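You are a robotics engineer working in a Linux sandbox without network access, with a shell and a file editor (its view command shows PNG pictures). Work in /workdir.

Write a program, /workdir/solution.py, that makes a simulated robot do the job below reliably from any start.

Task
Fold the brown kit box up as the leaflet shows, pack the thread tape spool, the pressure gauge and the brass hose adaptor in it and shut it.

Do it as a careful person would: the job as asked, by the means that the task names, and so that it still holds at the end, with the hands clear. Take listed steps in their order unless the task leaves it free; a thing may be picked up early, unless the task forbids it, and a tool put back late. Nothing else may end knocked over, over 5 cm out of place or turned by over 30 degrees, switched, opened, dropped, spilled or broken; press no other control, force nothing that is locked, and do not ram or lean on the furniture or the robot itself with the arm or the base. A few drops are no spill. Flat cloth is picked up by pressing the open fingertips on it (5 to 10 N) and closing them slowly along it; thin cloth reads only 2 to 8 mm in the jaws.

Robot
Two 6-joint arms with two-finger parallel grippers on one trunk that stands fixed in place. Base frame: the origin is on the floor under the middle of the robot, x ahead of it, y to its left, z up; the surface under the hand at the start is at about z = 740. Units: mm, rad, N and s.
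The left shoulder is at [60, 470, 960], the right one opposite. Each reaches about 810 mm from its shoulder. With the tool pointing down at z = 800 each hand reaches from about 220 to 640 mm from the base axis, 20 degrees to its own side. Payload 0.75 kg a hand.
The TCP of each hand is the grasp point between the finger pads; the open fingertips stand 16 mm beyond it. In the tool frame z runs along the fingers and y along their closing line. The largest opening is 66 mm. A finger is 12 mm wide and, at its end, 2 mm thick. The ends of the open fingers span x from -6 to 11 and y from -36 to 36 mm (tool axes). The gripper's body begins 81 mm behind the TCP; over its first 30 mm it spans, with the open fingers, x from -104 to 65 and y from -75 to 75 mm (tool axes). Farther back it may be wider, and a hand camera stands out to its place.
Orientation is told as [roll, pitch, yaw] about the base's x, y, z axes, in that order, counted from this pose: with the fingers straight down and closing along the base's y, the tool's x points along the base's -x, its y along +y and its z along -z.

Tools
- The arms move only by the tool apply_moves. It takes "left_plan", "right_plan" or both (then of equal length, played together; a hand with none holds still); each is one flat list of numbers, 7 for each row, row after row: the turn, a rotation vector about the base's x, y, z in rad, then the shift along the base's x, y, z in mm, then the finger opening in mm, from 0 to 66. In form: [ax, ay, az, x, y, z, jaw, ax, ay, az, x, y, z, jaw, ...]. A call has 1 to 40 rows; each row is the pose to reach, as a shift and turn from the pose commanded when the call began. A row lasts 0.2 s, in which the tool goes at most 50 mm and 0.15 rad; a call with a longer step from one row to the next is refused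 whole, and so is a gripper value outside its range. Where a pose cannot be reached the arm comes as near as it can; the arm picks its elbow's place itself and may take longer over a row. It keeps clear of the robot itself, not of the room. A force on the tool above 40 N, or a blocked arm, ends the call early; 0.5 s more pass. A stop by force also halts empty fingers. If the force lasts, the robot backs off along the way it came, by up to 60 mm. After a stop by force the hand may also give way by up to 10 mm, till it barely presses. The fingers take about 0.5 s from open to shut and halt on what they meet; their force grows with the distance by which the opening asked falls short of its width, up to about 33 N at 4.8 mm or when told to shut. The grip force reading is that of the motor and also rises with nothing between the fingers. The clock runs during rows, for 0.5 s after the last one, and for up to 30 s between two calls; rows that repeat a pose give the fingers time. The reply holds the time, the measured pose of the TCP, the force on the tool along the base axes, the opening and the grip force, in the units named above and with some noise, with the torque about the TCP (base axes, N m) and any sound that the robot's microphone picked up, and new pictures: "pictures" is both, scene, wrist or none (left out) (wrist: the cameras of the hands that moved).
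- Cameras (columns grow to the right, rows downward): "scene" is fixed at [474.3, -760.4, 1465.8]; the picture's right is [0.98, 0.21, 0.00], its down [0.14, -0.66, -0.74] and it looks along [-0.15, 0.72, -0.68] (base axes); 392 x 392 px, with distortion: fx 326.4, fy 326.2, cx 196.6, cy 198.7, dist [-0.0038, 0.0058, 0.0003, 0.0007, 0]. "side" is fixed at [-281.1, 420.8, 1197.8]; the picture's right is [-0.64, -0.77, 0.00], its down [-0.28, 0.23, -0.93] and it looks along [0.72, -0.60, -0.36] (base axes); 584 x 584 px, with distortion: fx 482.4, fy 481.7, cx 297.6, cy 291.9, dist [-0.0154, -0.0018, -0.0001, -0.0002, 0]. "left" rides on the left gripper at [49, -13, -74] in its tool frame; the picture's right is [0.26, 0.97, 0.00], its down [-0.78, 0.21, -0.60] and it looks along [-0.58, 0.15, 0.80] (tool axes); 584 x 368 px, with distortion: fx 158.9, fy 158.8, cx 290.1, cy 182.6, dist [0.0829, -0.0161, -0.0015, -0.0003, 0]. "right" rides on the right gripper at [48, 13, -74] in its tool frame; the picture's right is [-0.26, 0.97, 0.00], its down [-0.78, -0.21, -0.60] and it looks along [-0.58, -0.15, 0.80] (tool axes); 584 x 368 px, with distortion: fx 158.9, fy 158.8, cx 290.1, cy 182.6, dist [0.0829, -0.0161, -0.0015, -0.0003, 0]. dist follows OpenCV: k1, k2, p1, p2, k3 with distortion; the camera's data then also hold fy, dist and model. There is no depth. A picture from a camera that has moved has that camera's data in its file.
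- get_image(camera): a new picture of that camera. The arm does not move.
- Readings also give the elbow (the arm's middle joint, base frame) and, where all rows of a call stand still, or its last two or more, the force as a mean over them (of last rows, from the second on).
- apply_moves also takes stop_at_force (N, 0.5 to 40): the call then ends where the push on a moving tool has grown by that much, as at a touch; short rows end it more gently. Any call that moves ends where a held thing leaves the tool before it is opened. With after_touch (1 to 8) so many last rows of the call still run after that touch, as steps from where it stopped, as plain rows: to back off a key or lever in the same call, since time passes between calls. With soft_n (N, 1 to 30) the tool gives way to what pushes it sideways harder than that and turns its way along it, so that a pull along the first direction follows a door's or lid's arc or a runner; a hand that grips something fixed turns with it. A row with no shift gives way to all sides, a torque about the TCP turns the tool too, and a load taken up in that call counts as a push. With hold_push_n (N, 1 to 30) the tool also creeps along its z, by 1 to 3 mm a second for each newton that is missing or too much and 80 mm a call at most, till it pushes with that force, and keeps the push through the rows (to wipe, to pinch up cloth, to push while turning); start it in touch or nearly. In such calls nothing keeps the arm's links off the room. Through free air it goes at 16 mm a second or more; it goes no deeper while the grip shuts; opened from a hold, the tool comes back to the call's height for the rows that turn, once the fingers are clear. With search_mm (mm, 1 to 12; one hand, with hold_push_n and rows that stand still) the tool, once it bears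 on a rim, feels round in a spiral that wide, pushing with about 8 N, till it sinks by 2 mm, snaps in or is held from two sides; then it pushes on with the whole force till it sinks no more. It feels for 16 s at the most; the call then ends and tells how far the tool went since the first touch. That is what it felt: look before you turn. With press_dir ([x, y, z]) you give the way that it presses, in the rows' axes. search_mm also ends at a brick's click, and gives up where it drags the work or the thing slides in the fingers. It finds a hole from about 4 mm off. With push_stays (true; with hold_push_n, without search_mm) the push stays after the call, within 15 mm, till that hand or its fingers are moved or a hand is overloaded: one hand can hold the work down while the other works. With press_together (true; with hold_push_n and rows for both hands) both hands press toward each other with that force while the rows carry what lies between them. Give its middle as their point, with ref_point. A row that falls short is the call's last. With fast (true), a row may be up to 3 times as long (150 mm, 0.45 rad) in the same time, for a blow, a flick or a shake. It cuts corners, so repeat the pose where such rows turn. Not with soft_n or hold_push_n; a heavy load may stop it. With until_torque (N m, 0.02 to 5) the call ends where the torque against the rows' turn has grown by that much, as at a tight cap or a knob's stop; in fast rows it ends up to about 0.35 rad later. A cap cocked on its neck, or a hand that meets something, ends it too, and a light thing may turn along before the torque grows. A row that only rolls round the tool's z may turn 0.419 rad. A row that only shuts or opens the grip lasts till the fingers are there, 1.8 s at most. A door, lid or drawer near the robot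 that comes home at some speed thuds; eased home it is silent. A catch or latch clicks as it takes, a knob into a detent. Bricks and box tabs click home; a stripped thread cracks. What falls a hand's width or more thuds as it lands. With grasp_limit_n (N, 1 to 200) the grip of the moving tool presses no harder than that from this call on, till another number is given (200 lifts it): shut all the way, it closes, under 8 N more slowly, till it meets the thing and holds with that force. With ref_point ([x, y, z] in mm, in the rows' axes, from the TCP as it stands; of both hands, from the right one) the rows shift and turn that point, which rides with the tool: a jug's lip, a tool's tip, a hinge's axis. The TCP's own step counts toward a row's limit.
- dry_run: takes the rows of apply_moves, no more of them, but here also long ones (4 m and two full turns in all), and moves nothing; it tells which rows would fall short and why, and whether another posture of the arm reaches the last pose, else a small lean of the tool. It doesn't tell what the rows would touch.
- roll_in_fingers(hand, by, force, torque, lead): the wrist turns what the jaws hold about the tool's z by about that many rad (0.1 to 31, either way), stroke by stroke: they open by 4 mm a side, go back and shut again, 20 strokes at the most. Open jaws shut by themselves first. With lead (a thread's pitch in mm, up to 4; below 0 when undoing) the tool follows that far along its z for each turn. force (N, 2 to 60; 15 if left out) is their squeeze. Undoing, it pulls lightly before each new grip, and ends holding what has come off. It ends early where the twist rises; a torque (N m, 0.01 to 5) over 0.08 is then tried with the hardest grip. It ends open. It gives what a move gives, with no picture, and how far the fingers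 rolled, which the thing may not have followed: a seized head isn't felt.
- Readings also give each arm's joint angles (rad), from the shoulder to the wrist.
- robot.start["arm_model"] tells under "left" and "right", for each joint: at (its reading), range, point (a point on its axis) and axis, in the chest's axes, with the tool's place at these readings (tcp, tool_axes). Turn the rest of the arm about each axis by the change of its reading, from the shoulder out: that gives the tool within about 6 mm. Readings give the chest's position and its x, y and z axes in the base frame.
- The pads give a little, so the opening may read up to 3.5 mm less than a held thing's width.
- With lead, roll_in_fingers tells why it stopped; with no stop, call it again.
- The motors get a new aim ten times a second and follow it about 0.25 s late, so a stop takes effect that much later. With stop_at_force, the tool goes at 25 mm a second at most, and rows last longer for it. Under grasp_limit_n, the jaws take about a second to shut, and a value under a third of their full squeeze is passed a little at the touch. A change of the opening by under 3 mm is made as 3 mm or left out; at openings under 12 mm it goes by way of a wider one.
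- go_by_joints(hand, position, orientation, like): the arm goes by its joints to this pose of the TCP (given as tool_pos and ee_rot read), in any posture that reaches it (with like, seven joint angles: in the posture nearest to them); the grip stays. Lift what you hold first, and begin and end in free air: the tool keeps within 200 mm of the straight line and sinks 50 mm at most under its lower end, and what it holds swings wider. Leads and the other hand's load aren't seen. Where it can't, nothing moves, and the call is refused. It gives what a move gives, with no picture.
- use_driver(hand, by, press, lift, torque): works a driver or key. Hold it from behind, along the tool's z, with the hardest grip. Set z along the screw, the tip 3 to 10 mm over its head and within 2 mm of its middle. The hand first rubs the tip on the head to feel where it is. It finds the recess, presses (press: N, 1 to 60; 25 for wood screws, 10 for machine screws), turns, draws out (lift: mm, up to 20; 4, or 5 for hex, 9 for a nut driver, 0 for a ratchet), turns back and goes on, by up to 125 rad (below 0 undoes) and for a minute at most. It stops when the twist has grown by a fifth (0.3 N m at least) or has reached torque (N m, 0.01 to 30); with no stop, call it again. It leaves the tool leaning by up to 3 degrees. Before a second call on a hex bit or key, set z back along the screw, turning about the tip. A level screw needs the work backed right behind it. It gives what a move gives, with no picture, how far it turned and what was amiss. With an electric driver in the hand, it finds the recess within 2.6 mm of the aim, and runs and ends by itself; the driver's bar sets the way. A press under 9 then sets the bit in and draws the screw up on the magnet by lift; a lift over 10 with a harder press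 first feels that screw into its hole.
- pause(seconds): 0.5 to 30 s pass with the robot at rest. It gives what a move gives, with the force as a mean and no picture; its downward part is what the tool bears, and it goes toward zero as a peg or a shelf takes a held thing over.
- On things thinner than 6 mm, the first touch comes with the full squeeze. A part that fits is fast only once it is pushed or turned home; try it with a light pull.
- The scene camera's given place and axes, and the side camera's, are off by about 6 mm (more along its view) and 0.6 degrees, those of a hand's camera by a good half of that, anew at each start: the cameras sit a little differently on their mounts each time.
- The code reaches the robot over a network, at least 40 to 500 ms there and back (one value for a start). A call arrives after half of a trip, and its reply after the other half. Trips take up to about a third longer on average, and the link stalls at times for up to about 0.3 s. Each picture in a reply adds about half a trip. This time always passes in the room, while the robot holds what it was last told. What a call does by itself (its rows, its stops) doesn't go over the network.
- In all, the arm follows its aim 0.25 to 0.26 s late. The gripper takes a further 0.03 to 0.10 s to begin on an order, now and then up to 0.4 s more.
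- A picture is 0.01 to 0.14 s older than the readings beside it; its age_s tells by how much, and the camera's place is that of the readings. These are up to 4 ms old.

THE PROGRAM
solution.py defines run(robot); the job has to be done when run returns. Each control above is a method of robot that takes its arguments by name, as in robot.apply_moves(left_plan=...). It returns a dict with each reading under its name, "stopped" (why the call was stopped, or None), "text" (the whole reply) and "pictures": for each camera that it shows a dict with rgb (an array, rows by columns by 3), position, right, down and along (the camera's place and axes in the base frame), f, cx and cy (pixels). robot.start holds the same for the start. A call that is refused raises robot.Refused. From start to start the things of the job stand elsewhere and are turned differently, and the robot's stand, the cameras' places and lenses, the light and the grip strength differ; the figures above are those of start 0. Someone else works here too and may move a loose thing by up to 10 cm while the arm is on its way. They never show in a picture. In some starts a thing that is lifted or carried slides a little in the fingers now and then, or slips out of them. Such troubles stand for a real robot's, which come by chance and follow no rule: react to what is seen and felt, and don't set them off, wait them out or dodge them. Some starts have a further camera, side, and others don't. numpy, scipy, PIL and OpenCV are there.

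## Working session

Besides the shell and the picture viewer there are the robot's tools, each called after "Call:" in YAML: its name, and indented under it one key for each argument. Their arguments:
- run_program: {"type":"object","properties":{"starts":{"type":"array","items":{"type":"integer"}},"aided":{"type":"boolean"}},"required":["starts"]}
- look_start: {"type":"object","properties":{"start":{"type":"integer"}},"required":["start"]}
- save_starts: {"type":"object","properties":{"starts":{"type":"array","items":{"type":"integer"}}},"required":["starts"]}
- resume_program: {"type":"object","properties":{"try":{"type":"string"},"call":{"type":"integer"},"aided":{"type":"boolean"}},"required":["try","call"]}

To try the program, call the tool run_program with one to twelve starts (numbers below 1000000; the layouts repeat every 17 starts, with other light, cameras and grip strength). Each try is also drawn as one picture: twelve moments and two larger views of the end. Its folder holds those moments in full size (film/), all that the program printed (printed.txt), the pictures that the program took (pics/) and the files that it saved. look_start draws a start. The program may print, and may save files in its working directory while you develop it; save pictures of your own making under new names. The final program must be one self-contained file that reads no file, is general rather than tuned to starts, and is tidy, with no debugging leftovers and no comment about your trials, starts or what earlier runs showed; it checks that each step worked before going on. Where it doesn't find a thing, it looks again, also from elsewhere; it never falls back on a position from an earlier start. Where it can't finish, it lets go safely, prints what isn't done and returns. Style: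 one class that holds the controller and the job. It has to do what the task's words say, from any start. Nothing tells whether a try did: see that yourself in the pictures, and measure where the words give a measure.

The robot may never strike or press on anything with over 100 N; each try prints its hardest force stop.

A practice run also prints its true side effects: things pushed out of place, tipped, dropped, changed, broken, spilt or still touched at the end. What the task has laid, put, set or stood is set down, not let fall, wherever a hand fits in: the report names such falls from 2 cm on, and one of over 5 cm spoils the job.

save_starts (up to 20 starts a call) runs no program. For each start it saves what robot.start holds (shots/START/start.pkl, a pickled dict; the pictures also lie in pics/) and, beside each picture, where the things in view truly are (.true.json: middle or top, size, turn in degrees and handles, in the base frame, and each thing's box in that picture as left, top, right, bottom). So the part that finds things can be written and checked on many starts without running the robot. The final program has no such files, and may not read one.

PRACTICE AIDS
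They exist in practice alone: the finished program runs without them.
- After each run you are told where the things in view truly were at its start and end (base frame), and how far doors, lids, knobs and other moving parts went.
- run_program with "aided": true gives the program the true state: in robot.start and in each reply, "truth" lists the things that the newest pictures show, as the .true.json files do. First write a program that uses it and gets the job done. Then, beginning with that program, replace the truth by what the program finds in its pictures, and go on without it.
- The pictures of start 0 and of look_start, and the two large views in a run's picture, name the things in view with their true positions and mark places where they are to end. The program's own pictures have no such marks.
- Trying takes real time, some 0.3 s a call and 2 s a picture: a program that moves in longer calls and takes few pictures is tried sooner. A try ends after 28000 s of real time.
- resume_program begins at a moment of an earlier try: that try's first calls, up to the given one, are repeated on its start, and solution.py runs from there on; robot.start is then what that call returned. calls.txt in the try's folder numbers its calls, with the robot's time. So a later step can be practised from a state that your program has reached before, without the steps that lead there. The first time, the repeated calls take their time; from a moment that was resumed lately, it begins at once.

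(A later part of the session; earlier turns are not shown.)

```bash
cd /workdir; cat part_head.py part_motion.py
```

```text
"""Fold the kit box, pack the spool, the gauge and the adaptor in it and shut it.

Lengths are in mm, angles of the card in degrees, everything else in radians.
The box frame lies in the middle of the base: x along its long side, y toward the lid.
"""
import re
from collections import namedtuple

import cv2
import numpy as np
from scipy.sparse.csgraph import shortest_path
from scipy.spatial import ConvexHull
from scipy.spatial.transform import Rotation

HANDS = ('left', 'right')
OTHER = {'left': 'right', 'right': 'left'}
X, Y, Z = np.eye(3)
TABLE = 740.0
PLATE = (200.0, 876.0)                       # the robot's own plate reaches to this x and z
PUSH_JAW = 30.0                              # the opening when one pad pushes a panel
LIFT_PUSH = 13.0                             # how hard it pushes at a panel's edge to lift it by friction
BRACE = 0.6                                  # the share of a push that the holding hand takes up
HALF = 1.4                                   # half the thickness of the card

# The arms: links, limits, joint friction (as lag) and joint stiffness (N mm / rad).
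UPPER, FORE, HAND = np.array([59.5, 0, 300.0]), 300.0, 199.7
Q_LOW = np.array([-3.05, -1.81, 0.04, -3.05, 0.15, -3.05])
Q_HIGH = np.array([3.05, 1.22, 3.10, 3.05, 2.19, 3.05])
PLAY = np.array([3.9, 11.8, 8.0, 2.7, 2.6, 5.5]) / 1000
STIFF = np.array([75, 265, 200, 55, 200, 15]) * 1000.0
DOWN = np.diag([-1.0, 1.0, -1.0])            # the tool pointing straight down
TIP = np.array([4.3, 0, 15.7])               # from the TCP to the middle of the fingertips

# The gripper as balls (x, y, z, radius) about TIP; those of a finger move with the jaw.
FINGER_BALLS = np.array([[0, 1, -5, 6], [-1, 4, -16, 9], [-2, 8, -32, 14], [-3, 13, -52, 20], [-4, 17, -76, 25]])
BODY_BALLS = np.array([[-4, -56, -110, 26], [-4, -20, -110, 28], [-4, 20, -110, 28], [-4, 56, -110, 26],
                       [44, -10, -94, 21], [44, 10, -94, 21], [-85, 0, -135, 38], [-45, 0, -140, 32],
                       [-4, 0, -150, 36], [-4, 0, -185, 38], [-4, 0, -218, 46]])
# Corners of one finger about TIP, y from its pad: at its end and 30 mm up.
FINGER_END = np.array([[4.9, 0, 0.4], [4.9, 2, 0.4], [-4.9, 2, -0.4], [-4.9, 0, -0.4]])
FINGER_UP = np.array([[10.7, 0, -30], [10.7, 14.5, -30], [-15.6, 14.5, -30], [-15.6, 0, -30]])


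def mirrored(half):
    return half + [(-x, y) for x, y in half[::-1]]


# The blank: name -> parent, a point of the crease, the way the panel lies from it, outline.
PANELS = {
    'base': (None, (0, 0), (0, 1), mirrored([(81.5, -66.6), (81.5, 66.6)])),
    'front': ('base', (0, -66.6), (0, -1), mirrored([(81.5, -117.5), (81.5, -66.6)])),
    'top': ('front', (0, -117.5), (0, -1), mirrored([(79.5, -124.4), (79.5, -117.5)])),
    'inner': ('top', (0, -124.4), (0, -1), mirrored([(77, -171.9), (79.3, -124.4)])),
    'back': ('base', (0, 66.6), (0, 1), mirrored([(80.3, 66.6), (80.3, 117.7)])),
    'lid': ('back', (0, 117.7), (0, 1), mirrored([(77.5, 117.7), (77.5, 240.6)])),
    'flap': ('lid', (0, 240.6), (0, 1), mirrored([(72.3, 240.6), (60.5, 282.6)])),
}
for end, sign in (('+', 1), ('-', -1)):
    for name, parent, crease, way, corners in (
            ('side', 'base', (81.5, 0), (1, 0), [(81.5, -63.3), (132.9, -63.3), (132.9, 63.3), (81.5, 63.3)]),
            ('front ear', 'side' + end, (0, -63.3), (0, -1),
             [(83.1, -121.4), (121, -121.4), (130.9, -101.4), (130.9, -63.3), (83.1, -63.3)]),
            ('back ear', 'side' + end, (0, 63.3), (0, 1),
             [(83.1, 63.3), (130.9, 63.3), (130.9, 101.4), (121, 121.4), (83.1, 121.4)]),
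            ('wing', 'lid', (77.3, 0), (1, 0),
             [(77.3, 122.5), (94.7, 130.8), (109.8, 150.7), (120.1, 171.2), (120.1, 216.8), (77.3, 233.5)])):
        PANELS[name + end] = (parent, (sign * crease[0], crease[1]), (sign * way[0], way[1]),
                              [(sign * x, y) for x, y in corners][::sign])
NAMES = list(PANELS)
HINGES = NAMES[1:]

# The panels that are raised by their edge and pressed over: where they are lifted and where pushed on,
# the spots (x, y, dislike) at which the other hand may hold the card down, the angle to press them to,
# the crease's force at the edge, the extra force at the end and the seconds that it is kept up,
# and the angle that they spring back to and the least that will do.
Overfold = namedtuple('Overfold', 'edge further spots most crease pry dwell rest least')
OVERFOLDS = {'flap': Overfold((0, 282.6), (0, 282.6), [(x, y, ((y - 195) / 30) ** 2 + (x / 15) ** 2)
                                                       for x in (-20, 0, 20) for y in (150, 170, 190)], 108, 4.8, 0, 0, 57, 45)}
for end, sign in (('+', 1), ('-', -1)):
    OVERFOLDS['side' + end] = Overfold((sign * 132.9, 25), (sign * 132.9, -20), [
        (-sign * x, y, ((y - 30) / 45) ** 2) for x in (20, 40, 58) for y in (15, 40, 55, 80)], 150, 3.8, 10, 9, 90, 84)
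    OVERFOLDS['wing' + end] = Overfold((sign * 120.1, 190), (sign * 120.1, 200), [
        (-sign * x, y, ((y - 180) / 40) ** 2 + (x / 60) ** 2) for x in (10, 25, 40) for y in (140, 160, 180, 205, 225)], 158, 3.6, 0, 9, 97, 89)
EAR_SPOTS = [(x, y, .3 * (abs(y) > 60)) for x in (-40, 0, 40) for y in (-150, -95, -30, 30, 95, 150, 200)]
FRONT_SPOTS = [(x, y, (x / 40) ** 2 + ((y - 10) / 20) ** 2) for x in (-25, 0, 25) for y in (10, 22, 34)]

MAT = np.array([85.0, 125.0, 100.0])         # the colour of the table's mat, to which pictures are balanced
# The leaflet's board: half its width, its height, and how far it leans back from its foot.
LEAFLET = (210.0, 265.0, 135.0)
# The parts: radius, height, width in the jaws, their colour from above and the radii at which it shows.
PARTS = {
    'adaptor': (20.0, 22.0, 36.0, 'brass', (14,)),
    'spool': (27.0, 18.0, 54.0, 'red', (23.5,)),
    'gauge': (21.5, 21.0, 43.0, 'white', (6, 14)),
}
# Where they go in the box (x, y, the stem's yaw), and along which yaw the jaws close there.
BERTHS = {'adaptor': ((9, -25, 0), 0), 'spool': ((-39, 3, 0), np.pi / 2), 'gauge': ((43, 10, np.pi), np.pi / 2)}
STEM = 37.0                                  # how far the gauge's stem reaches from the middle of its dial

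# What is estimated from the pictures: the errors of arms and cameras, and the box.
SLOT, SPREAD = {}, []
for key, spread in (
        *[(hand, [.02, .015, .02, .05, .04, .045] + [2] * 3 + [1.5] * 3 + [.005] * 3) for hand in HANDS],
        *[(hand + ' here', [1.1] * 3 + [.005] * 3) for hand in HANDS],
        *[(camera, [6] * 3 + [.011] * 3) for camera in ('scene', 'side')],
        ('box', [20, 20, .1]), ('folds', [.01] * len(HINGES))):
    SLOT[key] = slice(len(SPREAD), len(SPREAD) + len(spread))
    SPREAD += spread
SPREAD = np.array(SPREAD, float)


def turn(vector):
    return Rotation.from_rotvec(vector).as_matrix()


def turn_of(matrix):
    return Rotation.from_matrix(matrix).as_rotvec()


def about(axis, angle):
    """Rotation matrices about the y (1) or z (2) axis, for any array of angles."""
    angle = np.asarray(angle, float)
    a, b = (axis + 1) % 3, (axis + 2) % 3
    out = np.zeros(angle.shape + (3, 3))
    out[..., axis, axis] = 1
    out[..., a, a] = out[..., b, b] = np.cos(angle)
    out[..., b, a] = np.sin(angle)
    out[..., a, b] = -np.sin(angle)
    return out


def unit(v):
    return v / (np.linalg.norm(v, axis=-1, keepdims=True) + 1e-12)


def apply(matrix, v):
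    return (matrix @ np.asarray(v, float)[..., None])[..., 0]


def wrap(angle):
    return (angle + np.pi) % (2 * np.pi) - np.pi


def leaning(toward, tilt, roll=0):
    """The tool tilted so that it points down and toward an azimuth, rolled first (degrees)."""
    a = np.radians(toward)
    return turn(np.radians(tilt) * np.array([np.sin(a), -np.cos(a), 0])) @ about(2, np.radians(roll)) @ DOWN


def project(view, points):
    """Pixels of points in a view; points behind the lens land far outside the picture."""
    p = (points - view['eye']) @ view['axes']
    depth = np.maximum(p[..., 2], 1e-3)
    x, y = p[..., 0] / depth, p[..., 1] / depth
    k1, k2, p1, p2, _ = view['dist']
    r2 = np.minimum(x * x + y * y, 6)
    gain = 1 + k1 * r2 + k2 * r2 * r2
    u = (x * gain + 2 * p1 * x * y + p2 * (r2 + 2 * x * x)) * view['f'] + view['cx']
    v = (y * gain + p1 * (r2 + 2 * y * y) + 2 * p2 * x * y) * view['fy'] + view['cy']
    return np.where(((p[..., 2] < 1) | (r2 > 5))[..., None], -1e3, np.stack([u, v], -1))


def sample(image, pixels):
    pixels = np.asarray(pixels, np.float32)
    return cv2.remap(image, pixels[..., 0], pixels[..., 1], cv2.INTER_LINEAR)


def colours(image):
    """Which pixels of a balanced picture show which stuff."""
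    r, g, b = np.moveaxis(image, -1, 0)
    warm, yellow = (r - g) / (r + g + 8), (g - b) / (g + b + 8)
    return {'mat': (warm < -.08) & (yellow > .02) & (g > 28),
            'card': (warm > .02) & (yellow > .07) & (abs(yellow - warm - .02) < .1) & (r > 42),
            'brass': (warm > -.02) & (yellow - warm > .13) & (r > 60),
            'red': (warm - yellow > .14) & (r > 80),
            'white': (b > 135) & (abs(warm) < .06) & (yellow < .06)}


def grid(*ticks):
    """All combinations of the values in some lists, one to a row."""
    return np.stack(np.meshgrid(*ticks, indexing='ij'), -1).reshape(-1, len(ticks)).astype(float)


def ring(radius, height, count=12):
    return about(2, np.arange(count) * 2 * np.pi / count) @ [radius, 0, height]


def placed(points, places):
    """Points of a thing as they lie in the room when it stands on the table at places (x, y, yaw)."""
    places = np.asarray(places, float)
    return points @ np.swapaxes(about(2, places[..., 2]), -1, -2) + (places * [1, 1, 0] + TABLE * Z)[..., None, :]


def best_place(score, middle, span, step, rounds=3):
    """Search a grid of places (x, y, yaw) for the highest score, then finer ones around it."""
    span, step = np.array(span, float), np.array(step, float)
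    for _ in range(rounds):
        places = middle + grid(*[np.arange(-round(a / b), round(a / b) + 1) * b for a, b in zip(span, step)])
        scores = np.concatenate([score(some) for some in np.array_split(places, len(places) // 2000 + 1)])
        middle, span, step = places[scores.argmax()], np.minimum(span, step * 4 / 3), step / 3
    return middle, scores.max()


def peak(values, index):
    """The offset from an index to the top of the parabola through its neighbours, row by row."""
    rows = np.arange(len(index))
    a, b, c = (values[rows, index + k] for k in (-1, 0, 1))
    return np.clip((a - c) / np.minimum(2 * (a - 2 * b + c), -1e-6), -1, 1)


# The ways to hold the tool that the planner picks from, in the box frame: (toward, tilt, roll).
STANCES = np.array([(toward, tilt, roll) for tilt in (0, 10, 20, 30, 40, 50)
                    for toward in (range(0, 360, 30) if tilt else [0]) for roll in range(0, 360, 30)], float)
STANCE_AXES = np.array([leaning(*stance) for stance in STANCES])

# The ways in which a hand might do a step: for each, the tool's axes and the fingertips at some
# poses, and how much it is disliked. Touching says that the fingers are meant to meet the card;
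# push is the level force that the hand exerts at the first pose.
Track = namedtuple('Track', 'axes tips jaw dislike touching push', defaults=[np.zeros(3)])


def track(axes, tips, jaw, dislike, touching=True):
    tips = np.broadcast_to(tips, (len(axes),) + np.shape(tips)[-2:])
    axes = np.broadcast_to(axes if axes.ndim == 4 else axes[:, None], tips.shape + (3,))
    return Track(axes, tips, jaw, dislike + np.zeros(len(axes)), touching)


def carried(ways, start, goal):
    """A track as it goes along with a thing from one place (x, y, yaw) to another, or to many."""
    goal = np.asarray(goal)[..., None, None, :]
    swing = about(2, goal[..., 2] - start[2])
    return ways._replace(axes=swing @ ways.axes, tips=apply(swing, ways.tips - start * [1, 1, 0]) + goal * [1, 1, 0],
                         push=swing[..., 0, 0, :, :] @ ways.push)


def balls_at(points, radius):
    points = np.reshape(points, (-1, 3))
    return np.c_[points, np.full(len(points), radius)]


class KitBoxJob:
    """The controller of both arms, what they see, and the job."""

    def __init__(self, robot):
        self.robot = robot
        self.reading = dict(robot.start)
        self.fixed = [c for c in ('scene', 'side') if c in robot.start['pictures']]
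        chest = np.array(robot.start['chest position'])
        self.shoulder = {h: chest + robot.start['arm_model'][h]['point'][1] for h in HANDS}
        self.state, self.doubt = np.zeros(len(SPREAD)), np.diag(SPREAD ** 2)
        self.state[SLOT['box']] = 420, 100, 0
        self.mount, self.looked_from, self.balance = {}, {}, {}
        self.aim = {h: self.joints(h) for h in HANDS}
        self.command = {h: (DOWN, self.read_pose(h)[1]) for h in HANDS}
        self.jaw = {h: float(np.clip(self.reading[h + '_opening'], 0, 66)) for h in HANDS}
        self.load = {h: np.zeros(3) for h in HANDS}
        self.drift = {h: np.zeros(6) for h in HANDS}
        self.lag = {h: np.r_[0, 0, -9, np.zeros(3), 0, -.005, -.004, 0, 0, 0, -.015, 0, PLAY] for h in HANDS}
        self.lag_doubt = {h: np.diag(np.r_[[3.0] * 3, [.002] * 3, [.008] * 6, .015, .015, PLAY * .25] ** 2)
                          for h in HANDS}
        self.obstacles, self.edges = np.zeros((0, 3)), np.array([[0, 0, -1e3]])
        self.parts, self.packed = {}, set()
        self.holder, self.heard = None, ''
        self.pressed, self.done = {}, []

    # ---- the arms -------------------------------------------------------------------------

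    def arm_pose(self, hand, q):
        """Tool axes, TCP, elbow and wrist at joint angles q, as the robot reckons them."""
        waist = about(2, q[..., 0])
        elbow = self.shoulder[hand] + waist @ about(1, q[..., 1]) @ UPPER
        forearm = waist @ about(1, q[..., 1] + q[..., 2])
        wrist = elbow + forearm[..., 2] * FORE
        axes = forearm @ about(2, q[..., 3]) @ about(1, q[..., 4]) @ about(2, q[..., 5])
        return axes, wrist + axes[..., 2] * HAND, elbow, wrist

    def arm_joints(self, hand, axes, tcp):
        """The inverse of arm_pose, elbow up; a pose too far away puts the elbow past its limit."""
        w = tcp - axes[..., 2] * HAND - self.shoulder[hand]
        far, upper, bend = np.linalg.norm(w, axis=-1), np.linalg.norm(UPPER), np.arctan2(UPPER[0], UPPER[2])
        q0 = np.arctan2(w[..., 1], w[..., 0])
        inner = np.arccos(np.clip((far ** 2 - upper ** 2 - FORE ** 2) / (2 * upper * FORE), -1, 1))
        q1 = (np.arctan2(np.hypot(w[..., 0], w[..., 1]), w[..., 2]) - bend
              - np.arctan2(FORE * np.sin(inner), upper + FORE * np.cos(inner)))
        q2 = inner + bend - np.maximum(far - upper - FORE + 1, 0)
        m = np.swapaxes(about(2, q0) @ about(1, q1 + q2), -1, -2) @ axes
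        return np.stack([q0, q1, q2, np.arctan2(m[..., 1, 2], m[..., 0, 2]), np.arccos(np.clip(m[..., 2, 2], -1, 1)),
                         np.arctan2(m[..., 2, 1], -m[..., 2, 0])], -1)

    def jacobian(self, hand, q):
        axes, tcp, elbow, wrist = self.arm_pose(hand, q)
        waist = about(2, q[0])
        forearm = waist @ about(1, q[1] + q[2])
        spin = np.array([Z, waist[:, 1], waist[:, 1], forearm[:, 2], (forearm @ about(2, q[3]))[:, 1], axes[:, 2]])
        points = np.array([self.shoulder[hand]] * 2 + [elbow] + [wrist] * 3)
        return np.vstack([np.cross(spin, tcp - points).T, spin.T])

    def read_pose(self, hand):
        axes = Rotation.from_euler('xyz', self.reading[hand + '_ee_rot']).as_matrix() @ DOWN
        return axes, np.array(self.reading[hand + '_tool_pos'], float)

    def joints(self, hand):
        return self.arm_joints(hand, *self.read_pose(hand))

    def pose(self, hand, q=None, state=None):
        """Where the hand truly is (tool axes, fingertips) when its joints read q."""
        state = self.state if state is None else state
        error, here = state[SLOT[hand]], state[SLOT[hand + ' here']]
        axes, tcp = self.arm_pose(hand, (self.joints(hand) if q is None else q) + error[:6])[:2]
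        return axes @ turn(error[12:] + here[3:]), tcp + axes @ (TIP + error[9:12]) + error[6:9] + here[:3]

    def joints_for(self, hand, axes, tip):
        """The inverse of pose."""
        error, here = self.state[SLOT[hand]], self.state[SLOT[hand + ' here']]
        axes = axes @ turn(error[12:] + here[3:]).T
        return self.arm_joints(hand, axes, tip - axes @ (TIP + error[9:12]) - error[6:9] - here[:3]) - error[:6]

    def lag_terms(self, hand, q, drift):
        """How the command has to lead the tool, per coefficient: offset, sag and friction."""
        J = self.jacobian(hand, q)
        _, _, elbow, wrist = self.arm_pose(hand, q)
        lever = [np.hypot(*(wrist - self.shoulder[hand])[:2]) / 500, np.hypot(*(wrist - elbow)[:2]) / 300]
        return np.hstack([np.eye(6), J, J[:, 1:3] * lever, J * drift]), J

    def rows_along(self, hand, stops, step=25.0):
        """Rows (joints, jaw, force) on straight lines through stops: (axes, tip, jaw, force), None to keep."""
        now = (*self.pose(hand, self.aim[hand]), self.jaw[hand], self.load[hand])
        rows = []
        for stop in stops:
            to = tuple(a if b is None else b for a, b in zip(now, (*stop, None, None, None, None)))
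            swing = turn_of(to[0] @ now[0].T)
            count = max(1, np.linalg.norm(to[1] - now[1]) / step, np.linalg.norm(swing) / min(.11, step / 90),
                        np.linalg.norm(to[3] - now[3]) / 3)
            for t in np.linspace(0, 1, int(np.ceil(count)) + 1)[1:]:
                tip, jaw, force = (a + (b - a) * t for a, b in zip(now[1:], to[1:]))
                rows.append((self.joints_for(hand, turn(swing * t) @ now[0], tip), jaw, force))
            now = to
        return rows

    def play(self, rows, rest=1, free=True, pictures=None, **options):
        """Run rows for one hand or both; free says that they end touching nothing."""
        count = max(len(r) for r in rows.values()) + rest
        plans = {}
        for hand, own in rows.items():
            last, drift, (axes, tcp), plans[hand] = self.aim[hand], self.drift[hand], self.command[hand], []
            for q, jaw, force in own + own[-1:] * (count - len(own)):
                if (q < Q_LOW).any() or (q > Q_HIGH).any():
                    raise RuntimeError(f'the {hand} arm cannot reach a pose')
                drift, last = np.clip(drift + (q - last) / .002, -1, 1), q
                terms, J = self.lag_terms(hand, q, drift)
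                lead = terms @ self.lag[hand] + J @ (J[:3].T @ force / STIFF)
                want = self.arm_pose(hand, q)
                swing, shift = turn_of(turn(lead[3:]) @ want[0] @ axes.T), want[1] + lead[:3] - tcp
                axes = turn(swing * min(1, .148 / (np.linalg.norm(swing) + 1e-9))) @ axes
                tcp = tcp + shift * min(1, 49 / (np.linalg.norm(shift) + 1e-9))
                plans[hand].append((axes, tcp, jaw, q, drift, force))
        for first in range(0, count, 40):
            call = dict(options, pictures=pictures) if pictures and first + 40 >= count else dict(options)
            for hand, plan in plans.items():
                axes0, tcp0 = self.command[hand]
                call[hand + '_plan'] = [float(v) for axes, tcp, jaw, *_ in plan[first:first + 40]
                                        for v in (*turn_of(axes @ axes0.T), *(tcp - tcp0), np.clip(jaw, 0, 66))]
            reply = self.take_in(self.robot.apply_moves(**call))
            short = re.search(r'out of reach.*?row (\d+)', reply['text'])
            done = first + (int(short[1]) - 1 if short else 40)
            for hand, plan in plans.items():
                if done:
                    axes, tcp, self.jaw[hand], self.aim[hand], self.drift[hand], self.load[hand] = plan[:done][-1]
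                    self.command[hand] = (axes, tcp)
                if reply['stopped'] or short:
                    self.lose_track(hand, bool(reply['stopped']))
            if reply['stopped'] or short:
                raise RuntimeError(f"a move ended early ({reply['stopped'] or 'out of reach'})")
        for hand in plans:
            if free and hand != self.holder:
                self.learn_lag(hand)

    def take_in(self, reply):
        self.reading.update(reply)
        self.heard += ''.join(line for line in reply['text'].splitlines() if line.startswith('heard'))
        return reply

    def lose_track(self, hand, backed_off):
        """After a call that ended early the command is known only roughly."""
        if backed_off:
            self.aim[hand], self.command[hand] = self.joints(hand), self.read_pose(hand)
            self.drift[hand], self.load[hand] = np.zeros(6), np.zeros(3)
            self.lag[hand][:6] = 0
        self.lag_doubt[hand][:6, :6] += np.diag([8.0] * 3 + [.02] * 3) ** 2

    def learn_lag(self, hand):
        terms, J = self.lag_terms(hand, self.aim[hand], self.drift[hand])
        miss = J @ (self.aim[hand] - self.joints(hand))
        doubt = self.lag_doubt[hand]
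        doubt[:6, :6] += np.diag([.4] * 3 + [.0005] * 3) ** 2
        expected = terms @ doubt @ terms.T + np.diag([.9] * 3 + [.004] * 3) ** 2
        surprise = miss @ np.linalg.solve(expected, miss)
        gain = doubt @ terms.T @ np.linalg.inv(expected * max(1, surprise / 25))
        self.lag[hand] += gain @ miss
        doubt -= gain @ terms @ doubt

    def move(self, hand, stops, step=25.0, **how):
        """Move one hand; a hand that holds the box down leans against the push."""
        rows = {hand: self.rows_along(hand, stops, step)}
        other = OTHER[hand]
        if other == self.holder and not how.get('free', True):
            rows[other] = [(self.aim[other], self.jaw[other], np.r_[-BRACE * force[:2], self.load[other][2]])
                           for _, _, force in rows[hand]]
        self.play(rows, **how)

    def wait(self, seconds):
        self.take_in(self.robot.pause(seconds=seconds))
```

```bash
cd /workdir; cat part_vision.py
```

```text
    # ---- the box as a model ---------------------------------------------------------------

    def box(self, state=None):
        """Axes and origin of the box frame."""
        x, y, yaw = (self.state if state is None else state)[SLOT['box']]
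        return about(2, yaw), np.array([x, y, TABLE + HALF])

    def place(self):
        return self.state[SLOT['box']].copy()

    def folds(self, state=None):
        return dict(zip(HINGES, (self.state if state is None else state)[SLOT['folds']]))

    def expect(self, name, angle, spread):
        """Set what a crease is believed to stand at."""
        i = SLOT['folds'].start + HINGES.index(name)
        self.state[i] = angle
        self.doubt[i, :] = self.doubt[:, i] = 0
        self.doubt[i, i] = spread ** 2

    def loosen(self, shift, swing):
        """The box has been touched and may have slid."""
        self.doubt[SLOT['box'], SLOT['box']] += np.diag([shift, shift, swing]) ** 2

    def frames(self, folds=None, state=None):
        """For each panel: how its flat coordinates map to the room, and its crease (point, axis)."""
        folds = {**self.folds(state), **(folds or {})}
        out = {'base': (*self.box(state), np.zeros(3), np.zeros(3))}
        for name in HINGES:
            parent, point, way, _ = PANELS[name]
            axes, origin = out[parent][:2]
            point, axis = np.array([*point, 0.0]), np.array([way[1], -way[0], 0.0])
            fold = turn(axis * np.radians(folds[name]))
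            out[name] = (axes @ fold, origin + axes @ (point - fold @ point), origin + axes @ point, axes @ axis)
        return out

    @staticmethod
    def rim(frames, pitch=3.5):
        """Points along the panels' outlines, with outward and face normals and the panel's number."""
        points, outward, faces, owner = [], [], [], []
        for i, name in enumerate(NAMES):
            axes, origin = frames[name][:2]
            corners = np.array([(*c, 0) for c in PANELS[name][3]], float)
            for a, b in zip(corners, np.roll(corners, -1, 0)):
                length = np.linalg.norm(b - a)
                count = max(1, int((length - 3) / pitch))
                along = 2 + (length - 4) * (np.arange(count) + .5) / count
                points.append((a + along[:, None] * (b - a) / length) @ axes.T + origin)
                outward.append(np.tile(axes @ np.cross(b - a, Z) / length, (count, 1)))
                faces.append(np.tile(axes[:, 2], (count, 1)))
                owner.append(np.full(count, i))
        return tuple(np.concatenate(v) for v in (points, outward, faces, owner))

    @staticmethod
    def hits(frames, eye, points):
        """Per panel, at what share of the way from the eye to each point the ray meets it."""
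        out = np.full((len(NAMES), len(points)), np.inf)
        for i, name in enumerate(NAMES):
            axes, origin = frames[name][:2]
            start, ray = (eye - origin) @ axes, (points - eye) @ axes
            share = -start[2] / np.where(abs(ray[:, 2]) < 1e-9, 1e-9, ray[:, 2])
            spot = start[:2] + ray[:, :2] * share[:, None]
            corners = np.array(PANELS[name][3], float)
            normals = (np.roll(corners, -1, 0) - corners)[:, ::-1] * [1, -1]
            inside = (spot @ normals.T < (corners * normals).sum(1)).all(1) & (share > 0)
            out[i, inside] = share[inside]
        return out

    # ---- seeing ---------------------------------------------------------------------------

    def shot(self, camera, reply=None):
        """A picture, with the joints that it was taken at."""
        reply = reply or self.robot.get_image(camera=camera)
        picture = dict(reply['pictures'][camera], camera=camera)
        red, green, blue = np.moveaxis(picture['rgb'].astype(np.float32), -1, 0)
        mat = (green > red * 1.2) & (green > blue) & (green > 50)
        if mat.mean() > (.3 if camera in self.balance else .01):
            self.balance[camera] = MAT / np.median(picture['rgb'][mat], 0)
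        picture['image'] = (picture['rgb'] * self.balance.get(camera, 1.0)).astype(np.float32)
        u, _, v = np.linalg.svd(np.array([picture['right'], picture['down'], picture['along']]).T)
        picture['axes'], picture['eye'] = u @ v, np.array(picture['position'], float)
        picture['q'] = {h: self.joints(h) for h in HANDS}
        picture['jaws'] = {h: self.reading[h + '_opening'] for h in HANDS}
        return picture

    def view(self, shot, state=None):
        """The shot with its camera's place as now estimated."""
        state, camera = self.state if state is None else state, shot['camera']
        if camera in HANDS:
            axes, tip = self.pose(camera, shot['q'][camera], state)
            return dict(shot, axes=axes @ self.mount[camera][0], eye=tip + axes @ self.mount[camera][1])
        error = state[SLOT[camera]]
        return dict(shot, axes=turn(error[3:]) @ shot['axes'], eye=shot['eye'] + error[:3])

    def calibrate_mounts(self):
        """Find where each hand camera sits from the outline of its own fingers."""
        shots = {h: [self.shot(h, self.robot.start)] for h in HANDS}
        for jaw in (40, 15):
            self.play({h: [(self.aim[h], jaw, self.load[h])] for h in HANDS}, rest=3, free=False, pictures='wrist')
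            for hand in HANDS:
                shots[hand].append(self.shot(hand, self.reading))
        for hand in HANDS:
            axes, tcp = self.read_pose(hand)
            told = axes.T @ shots[hand][-1]['axes'], (shots[hand][-1]['eye'] - tcp) @ axes - TIP
            self.mount[hand] = self.fit_mount(shots[hand], *told)

    def fit_mount(self, shots, axes, eye):
        def moved(shot, x):
            return dict(shot, axes=turn(x[:3]) @ axes, eye=eye + x[3:])

        def misses(x):
            return np.concatenate([((project(moved(s, x), p) - m) * n).sum(1) for s, p, m, n in found])

        x, steps = np.zeros(6), np.diag([1e-4] * 3 + [1e-2] * 3)
        prior = np.diag([.004] * 3 + [3.5] * 3) ** 2
        for reach in (22, 14, 8, 4, 2):
            found = [(s, *self.finger_edges(moved(s, x), reach)) for s in shots]
            for _ in range(4):
                miss = misses(x)
                J = np.array([(misses(x + step) - miss) / step.sum() for step in steps]).T
                sigma = max(.4, reach / 5)
                weight = 1 / (sigma ** 2 + miss ** 2) / 3
                x = x - np.linalg.solve(J.T @ (J * weight[:, None]) + np.linalg.inv(prior),
                                        J.T @ (weight * miss) + np.linalg.solve(prior, x))
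        return turn(x[:3]) @ axes, eye + x[3:]

    @staticmethod
    def finger_edges(view, reach):
        a, b, a_up, b_up = np.array([[9.2, .5, 16.2], [-.6, .1, 15.2], [15, 14.5, -14], [-11.3, 3, -14]]) - TIP
        lines = [(p, q, t) for p, q, ts in ((a, b, np.linspace(.2, .8, 6)), (a, a_up, np.linspace(.08, 1, 14)),
                                            (b, b_up, np.linspace(.08, 1, 14))) for t in ts]
        pad, flip = Y * view['jaws'][view['camera']] / 2, np.array([1, -1, 1])
        points, along, middle = (np.r_[v, v * flip] for v in (
            np.array([p + (q - p) * t + pad for p, q, t in lines]), np.array([unit(q - p) for p, q, _ in lines]),
            np.tile((a + b + a_up + b_up) / 4 + pad, (len(lines), 1))))
        pixels = project(view, points)
        normal = unit((project(view, points + along) - pixels)[:, ::-1] * [-1, 1])
        normal *= np.sign(((pixels - project(view, middle)) * normal).sum(1))[:, None]
        offsets = np.arange(-reach - 1.5, reach + 1.51, .5)
        grey = sample(view['rgb'].mean(2).astype(np.float32), pixels[:, None] + normal[:, None] * offsets[:, None])
        slope = (grey[:, 4:] - grey[:, :-4])[:, 1:-1]
        score = slope * (grey[:, :-6] < 65)
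        best = np.clip(score.argmax(1), 1, score.shape[1] - 2)
        good = score[np.arange(len(best)), best] > 20
        found = pixels + normal * (offsets[3:-3][best] + peak(slope, best) / 2)[:, None]
        return points[good], found[good], normal[good]

    def outline(self, view, frames, pitch=3.5):
        """The model's edges that a view shows: points, the way out across them, their panel, and if no card lies behind."""
        points, outward, faces, owner = self.rim(frames, pitch)
        sight = view['eye'] - points
        points = points + faces * (np.sign((sight * faces).sum(1)) * HALF * ((sight * outward).sum(1) < 0))[:, None]
        along = np.cross(outward, faces)
        across = unit(np.cross(along, sight))
        across *= np.sign((across * outward).sum(1))[:, None]
        beyond = np.min([self.hits(frames, view['eye'], points + across * d) for d in (2.5, 5)], 0)
        clear = np.array([abs((points - frames[name][1]) @ frames[name][0][:, 2]) > 6 for name in NAMES])
        keep = (np.isinf(beyond) | (beyond > 1) & clear).all(0)
        pixels = project(view, points)
        normal = unit((project(view, points + along) - pixels)[:, ::-1] * [-1, 1])
        normal *= np.sign(((project(view, points + across) - pixels) * normal).sum(1))[:, None]
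        return tuple(v[keep] for v in (points, across, pixels, normal, owner, np.isinf(beyond).all(0)))

    def card_edges(self, view, frames, reach):
        """Model points on the box's silhouette and where the picture shows card meeting the mat near them."""
        points, _, pixels, normal, owner, free = self.outline(view, frames)
        offsets = np.arange(-reach - 3, reach + 3.01, .5)
        strip = sample(view['image'], pixels[:, None] + normal[:, None] * offsets[:, None])
        stuff, signal = colours(strip), strip[..., 0] - .6 * strip[..., 1]
        slope = signal[:, 4:-8] - signal[:, 8:-4]
        score = slope * (stuff['card'][:, :-12] & stuff['mat'][:, 12:])
        best = np.clip(score.argmax(1), 1, score.shape[1] - 2)
        good = free & (score[np.arange(len(best)), best] > 10)
        found = pixels + normal * (offsets[6:-6][best] + peak(slope, best) / 2)[:, None]
        return points[good], found[good], normal[good], owner[good]

    def evidence(self, shots, folds=None, names=NAMES, width=3.0):
        """How many points along some panels' edges the shots bear out, and how many they contradict."""
        frames, votes = self.frames(folds), []
        for view in map(self.view, shots):
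            _, _, pixels, normal, owner, free = self.outline(view, frames, 5)
            own = np.isin(owner, [NAMES.index(name) for name in names])
            for offset in (width * .6, width):
                sides = sample(view['image'], pixels[:, None] + normal[:, None] * [[-offset], [offset]])
                card, mat = (colours(sides)[k].T for k in ('card', 'mat'))
                contrast = abs(np.diff(np.log(sides.sum(2) + 20))[:, 0])
                votes.append(np.select([mat[0], ~card[0], mat[1], ~card[1], free],
                                       [-1, 0, 1, 0, -1], np.clip(contrast * 6 - .5, -.5, 1)) * own / 2)
        votes = np.concatenate(votes)
        return votes[votes > 0].sum(), -votes[votes < 0].sum()

    def edge_equations(self, shot, state, frames, reach):
        """The misses of the model's edges in a shot (pixels) and how they change with the state."""
        view = self.view(shot, state)
        points, found, normal, owner = self.card_edges(view, frames, reach)
        pixels = project(view, points)
        pull = np.stack([((project(view, points + e * .01) - pixels) * normal).sum(1) * 100 for e in (X, Y, Z)], 1)
        J = np.zeros((len(points), len(state)))
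        for key in (shot['camera'], shot['camera'] + ' here'):
            for i in range(len(state))[SLOT.get(key, slice(0))]:
                nudged = self.view(shot, state + np.eye(len(state))[i] * 1e-4)
                swing, shift = turn_of(nudged['axes'] @ view['axes'].T), nudged['eye'] - view['eye']
                J[:, i] = -(pull * (shift + np.cross(swing, points - view['eye']))).sum(1) * 1e4
        J[:, SLOT['box']] = np.c_[pull[:, :2], np.cross(points - frames['base'][1], pull)[:, 2]]
        for i, name in enumerate(NAMES):
            own = owner == i
            while name != 'base':
                point, axis = frames[name][2:]
                J[own, SLOT['folds'].start + HINGES.index(name)] = np.radians(
                    np.cross(points[own] - point, pull[own]) @ axis)
                name = PANELS[name][0]
        return ((pixels - found) * normal).sum(1), J

    def fit(self, shots, reaches=(14, 8, 4, 2.5, 2)):
        """Update the whole estimate from shots of one moment; gives the number of edge points that agree."""
        for shot in shots:
            hand = shot['camera']
            if hand in HANDS:
                q, here = shot['q'][hand], SLOT[hand + ' here']
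                keep = np.exp(-np.linalg.norm((q - self.looked_from.get(hand, q)) * [2, 2, 2, 1, 1, 1]) / 1.2)
                self.state[here] *= keep
                self.doubt[here, :] *= keep
                self.doubt[:, here] *= keep
                self.doubt[here, here] += np.diag(SPREAD[here] ** 2 * (1.02 - keep ** 2))
                self.looked_from[hand] = q
        prior, state = np.linalg.inv(self.doubt), self.state.copy()
        for reach in reaches:
            frames = self.frames(state=state)
            miss, J = (np.concatenate(v) for v in zip(*[
                self.edge_equations(s, state, frames, reach if s['camera'] in HANDS else max(2, reach / 2.5))
                for s in shots]))
            change = np.zeros(len(state))
            for _ in range(5):
                weight = 1 / (max(.4, reach / 5) ** 2 + (miss + J @ change) ** 2) / 6
                total = J.T @ (J * weight[:, None]) + prior
                change = -np.linalg.solve(total, J.T @ (weight * miss) + prior @ (state - self.state))
            state += change
        agree = int((abs(miss + J @ change) < 1).sum())
        if agree >= 30:
            self.state, self.doubt = state, np.linalg.inv(total)
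        return agree

    def measure(self, shots, name, angles, along=()):
        """Take a crease to stand at the angle that the edges of its panel, and of some along with it, bear out best.

        Gives False, and changes nothing, where the shots leave the angle open.
        """
        def score(angle):
            return np.subtract(*self.evidence(shots, {name: angle}, (name, *along)))

        scores = np.array([score(a) - abs(a - self.folds()[name]) / 30 for a in angles])
        best = angles[scores.argmax()]
        margin = scores.max() - scores[abs(angles - best) > 13].max(initial=0)
        self.note('measure', name, best, scores.max(), margin, self.true_folds().get(name))
        if margin < 2.5:
            return False
        near = best + np.arange(-6, 6.1)
        weights = np.exp([score(a) - scores.max() for a in near])
        self.expect(name, near @ weights / weights.sum(), 2)
        self.fit(shots, (3, 2))
        return True

    @staticmethod
    def layer(view, plus, minus=None):
        """A picture that is 1 on one stuff, -1 on another and 0 elsewhere."""
        stuff = colours(view['image'])
        return cv2.blur(stuff[plus].astype(np.float32) - stuff.get(minus, 0), (2, 2) if view['camera'] in HANDS else (1, 1))

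    def find_box(self, shots, middle, span, step):
        """Search for the box, folded as it is believed to be, by its silhouette; gives its place and how well that agrees."""
        axes, origin = self.box()
        shapes = []
        for view in map(self.view, shots):
            points, across, _, _, _, free = self.outline(view, self.frames(), 16)
            sight = points - view['eye']
            level = unit(across - sight * across[:, 2:] / sight[:, 2:])
            sides = [(points + level * d - origin)[free] @ axes + HALF * Z for d in (-step[0] / 2, step[0] / 2)]
            shapes.append((view, self.layer(view, 'card', 'mat'), *sides))

        def score(places):
            return sum(sign * sample(layer, project(view, placed(points, places))).mean(1) / 2
                       for view, layer, *sides in shapes for sign, points in zip((1, -1), sides))

        return best_place(score, middle, span, step)

    def believe(self, place):
        """Take the box to be at about a place."""
        self.state[SLOT['box']] = place
        self.doubt[SLOT['box'], :] = self.doubt[:, SLOT['box']] = 0
        self.loosen(8, .05)

    def find_leaflet(self, shots):
        """Put the leaflet's board among the obstacles."""
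        def board(across, up):
            spots = grid(across, up)
            return np.c_[spots[:, 0] * LEAFLET[0], spots[:, 1] * LEAFLET[2], spots[:, 1] * LEAFLET[1]]

        face = board(np.linspace(-.94, .94, 10), (.04, .3, .6, .9))
        around = np.r_[board((-1.1, 1.1), (.1, .3, .6, .9)), board(np.linspace(-.9, .9, 10), [0]) - 16 * Y]
        views = [(view, self.layer(view, 'white', 'mat')) for view in map(self.view, shots)]

        def score(places):
            return sum(sign * sample(layer, project(view, placed(points, places))).mean(1)
                       for view, layer in views for sign, points in ((1, face), (-.7, around)))

        place, agreement = best_place(score, [600, 100, -1.2], (250, 400, 1.1), (20, 25, .1))
        if agreement > .4:
            self.obstacles = placed(board(np.linspace(-1, 1, 22), np.linspace(0, 1, 14)), place)

    def find_table(self, shots):
        """The table's edges, as the hull of the patch of mat and card that the box lies on."""
        xs, ys = np.arange(100, 850, 5.0), np.arange(-650, 750, 5.0)
        cells = grid(xs, ys, [TABLE]).reshape(len(xs), len(ys), 3)
        seen = np.any([sample(self.layer(view, 'mat'), project(view, cells)) > .6 for view in map(self.view, shots)], 0)
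        seen = cv2.morphologyEx(seen.astype(np.uint8), cv2.MORPH_OPEN, np.ones((3, 3), np.uint8))
        rim = self.rim(self.frames())[0][:, :2]
        linked = cv2.dilate(seen, np.ones((5, 5), np.uint8))
        cv2.fillConvexPoly(linked, ((rim[ConvexHull(rim).vertices] - cells[0, 0, :2]) / 5)[:, ::-1].astype(np.int32), 1)
        labels = cv2.connectedComponents(linked)[1]
        own = labels == labels[tuple(((self.box()[1] - cells[0, 0])[:2] / 5).astype(int))]
        self.edges = ConvexHull(np.r_[cells[own & (seen > 0), :2], rim]).equations

    def inside_table(self, points):
        """How far inside the table's edges some points lie."""
        return -(points[..., :2] @ self.edges[:, :2].T + self.edges[:, 2]).max(-1)

    def find_part(self, name, shots, middle, span, step):
        """The place (x, y, yaw) near a middle where the shots show a part best, and how well they do (about 0 to 1)."""
        radius, height, _, colour, rings = PARTS[name]
        tests = []
        for view in map(self.view, shots):
            ground = self.layer(view, 'mat') + self.layer(view, 'card')
            sight = unit(np.r_[middle[:2], TABLE] - view['eye'])
            side, around = unit(np.cross(sight, Z)), ring(1, 0, 16)[:, :2]
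            way, flat = around @ [side, np.cross(side, sight)], around @ [side, np.cross(Z, side)]
            edge = flat * radius + Z * height * (flat @ sight > 0)[:, None]
            gap = max(1.5, 1.3 * np.linalg.norm(np.r_[middle[:2], TABLE] - view['eye']) / view['f'])
            tests += [(view, ground, edge + way * gap, .3), (view, ground, edge - way * gap, -.3)]
            tests += [(view, self.layer(view, colour), ring(r, height), .7 / len(rings)) for r in rings]
            if name == 'gauge':
                tests += [(view, self.layer(view, 'red') + self.layer(view, 'white'), ring(radius + 3, height), -.6)]
            if name == 'adaptor':
                tests += [(view, self.layer(view, 'white'), ring(radius + 3, height), -1.5)]

        def score(places):
            return (sum(weight * sample(layer, project(view, placed(points, places))).mean(1) for view, layer, points, weight in tests)
                    - (self.inside_table(places) < 0) * 9)

        place, agreement = best_place(score, np.r_[middle[:2], 0], (*span, 0), (step, step, 1))
        if name == 'gauge':
            stem, yaws = grid((26, 30, 34), (-2, 2), [height / 2]), np.arange(72) * np.pi / 36
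            brass = sum(sample(self.layer(view, 'brass'), project(view, placed(stem, grid(place[:1], place[1:2], yaws)))).sum(1)
                        for view in map(self.view, shots))
            place[2] = np.angle((brass ** 2) @ np.exp(1j * yaws)) if brass.max() > 2 else np.nan
        return place, agreement
```

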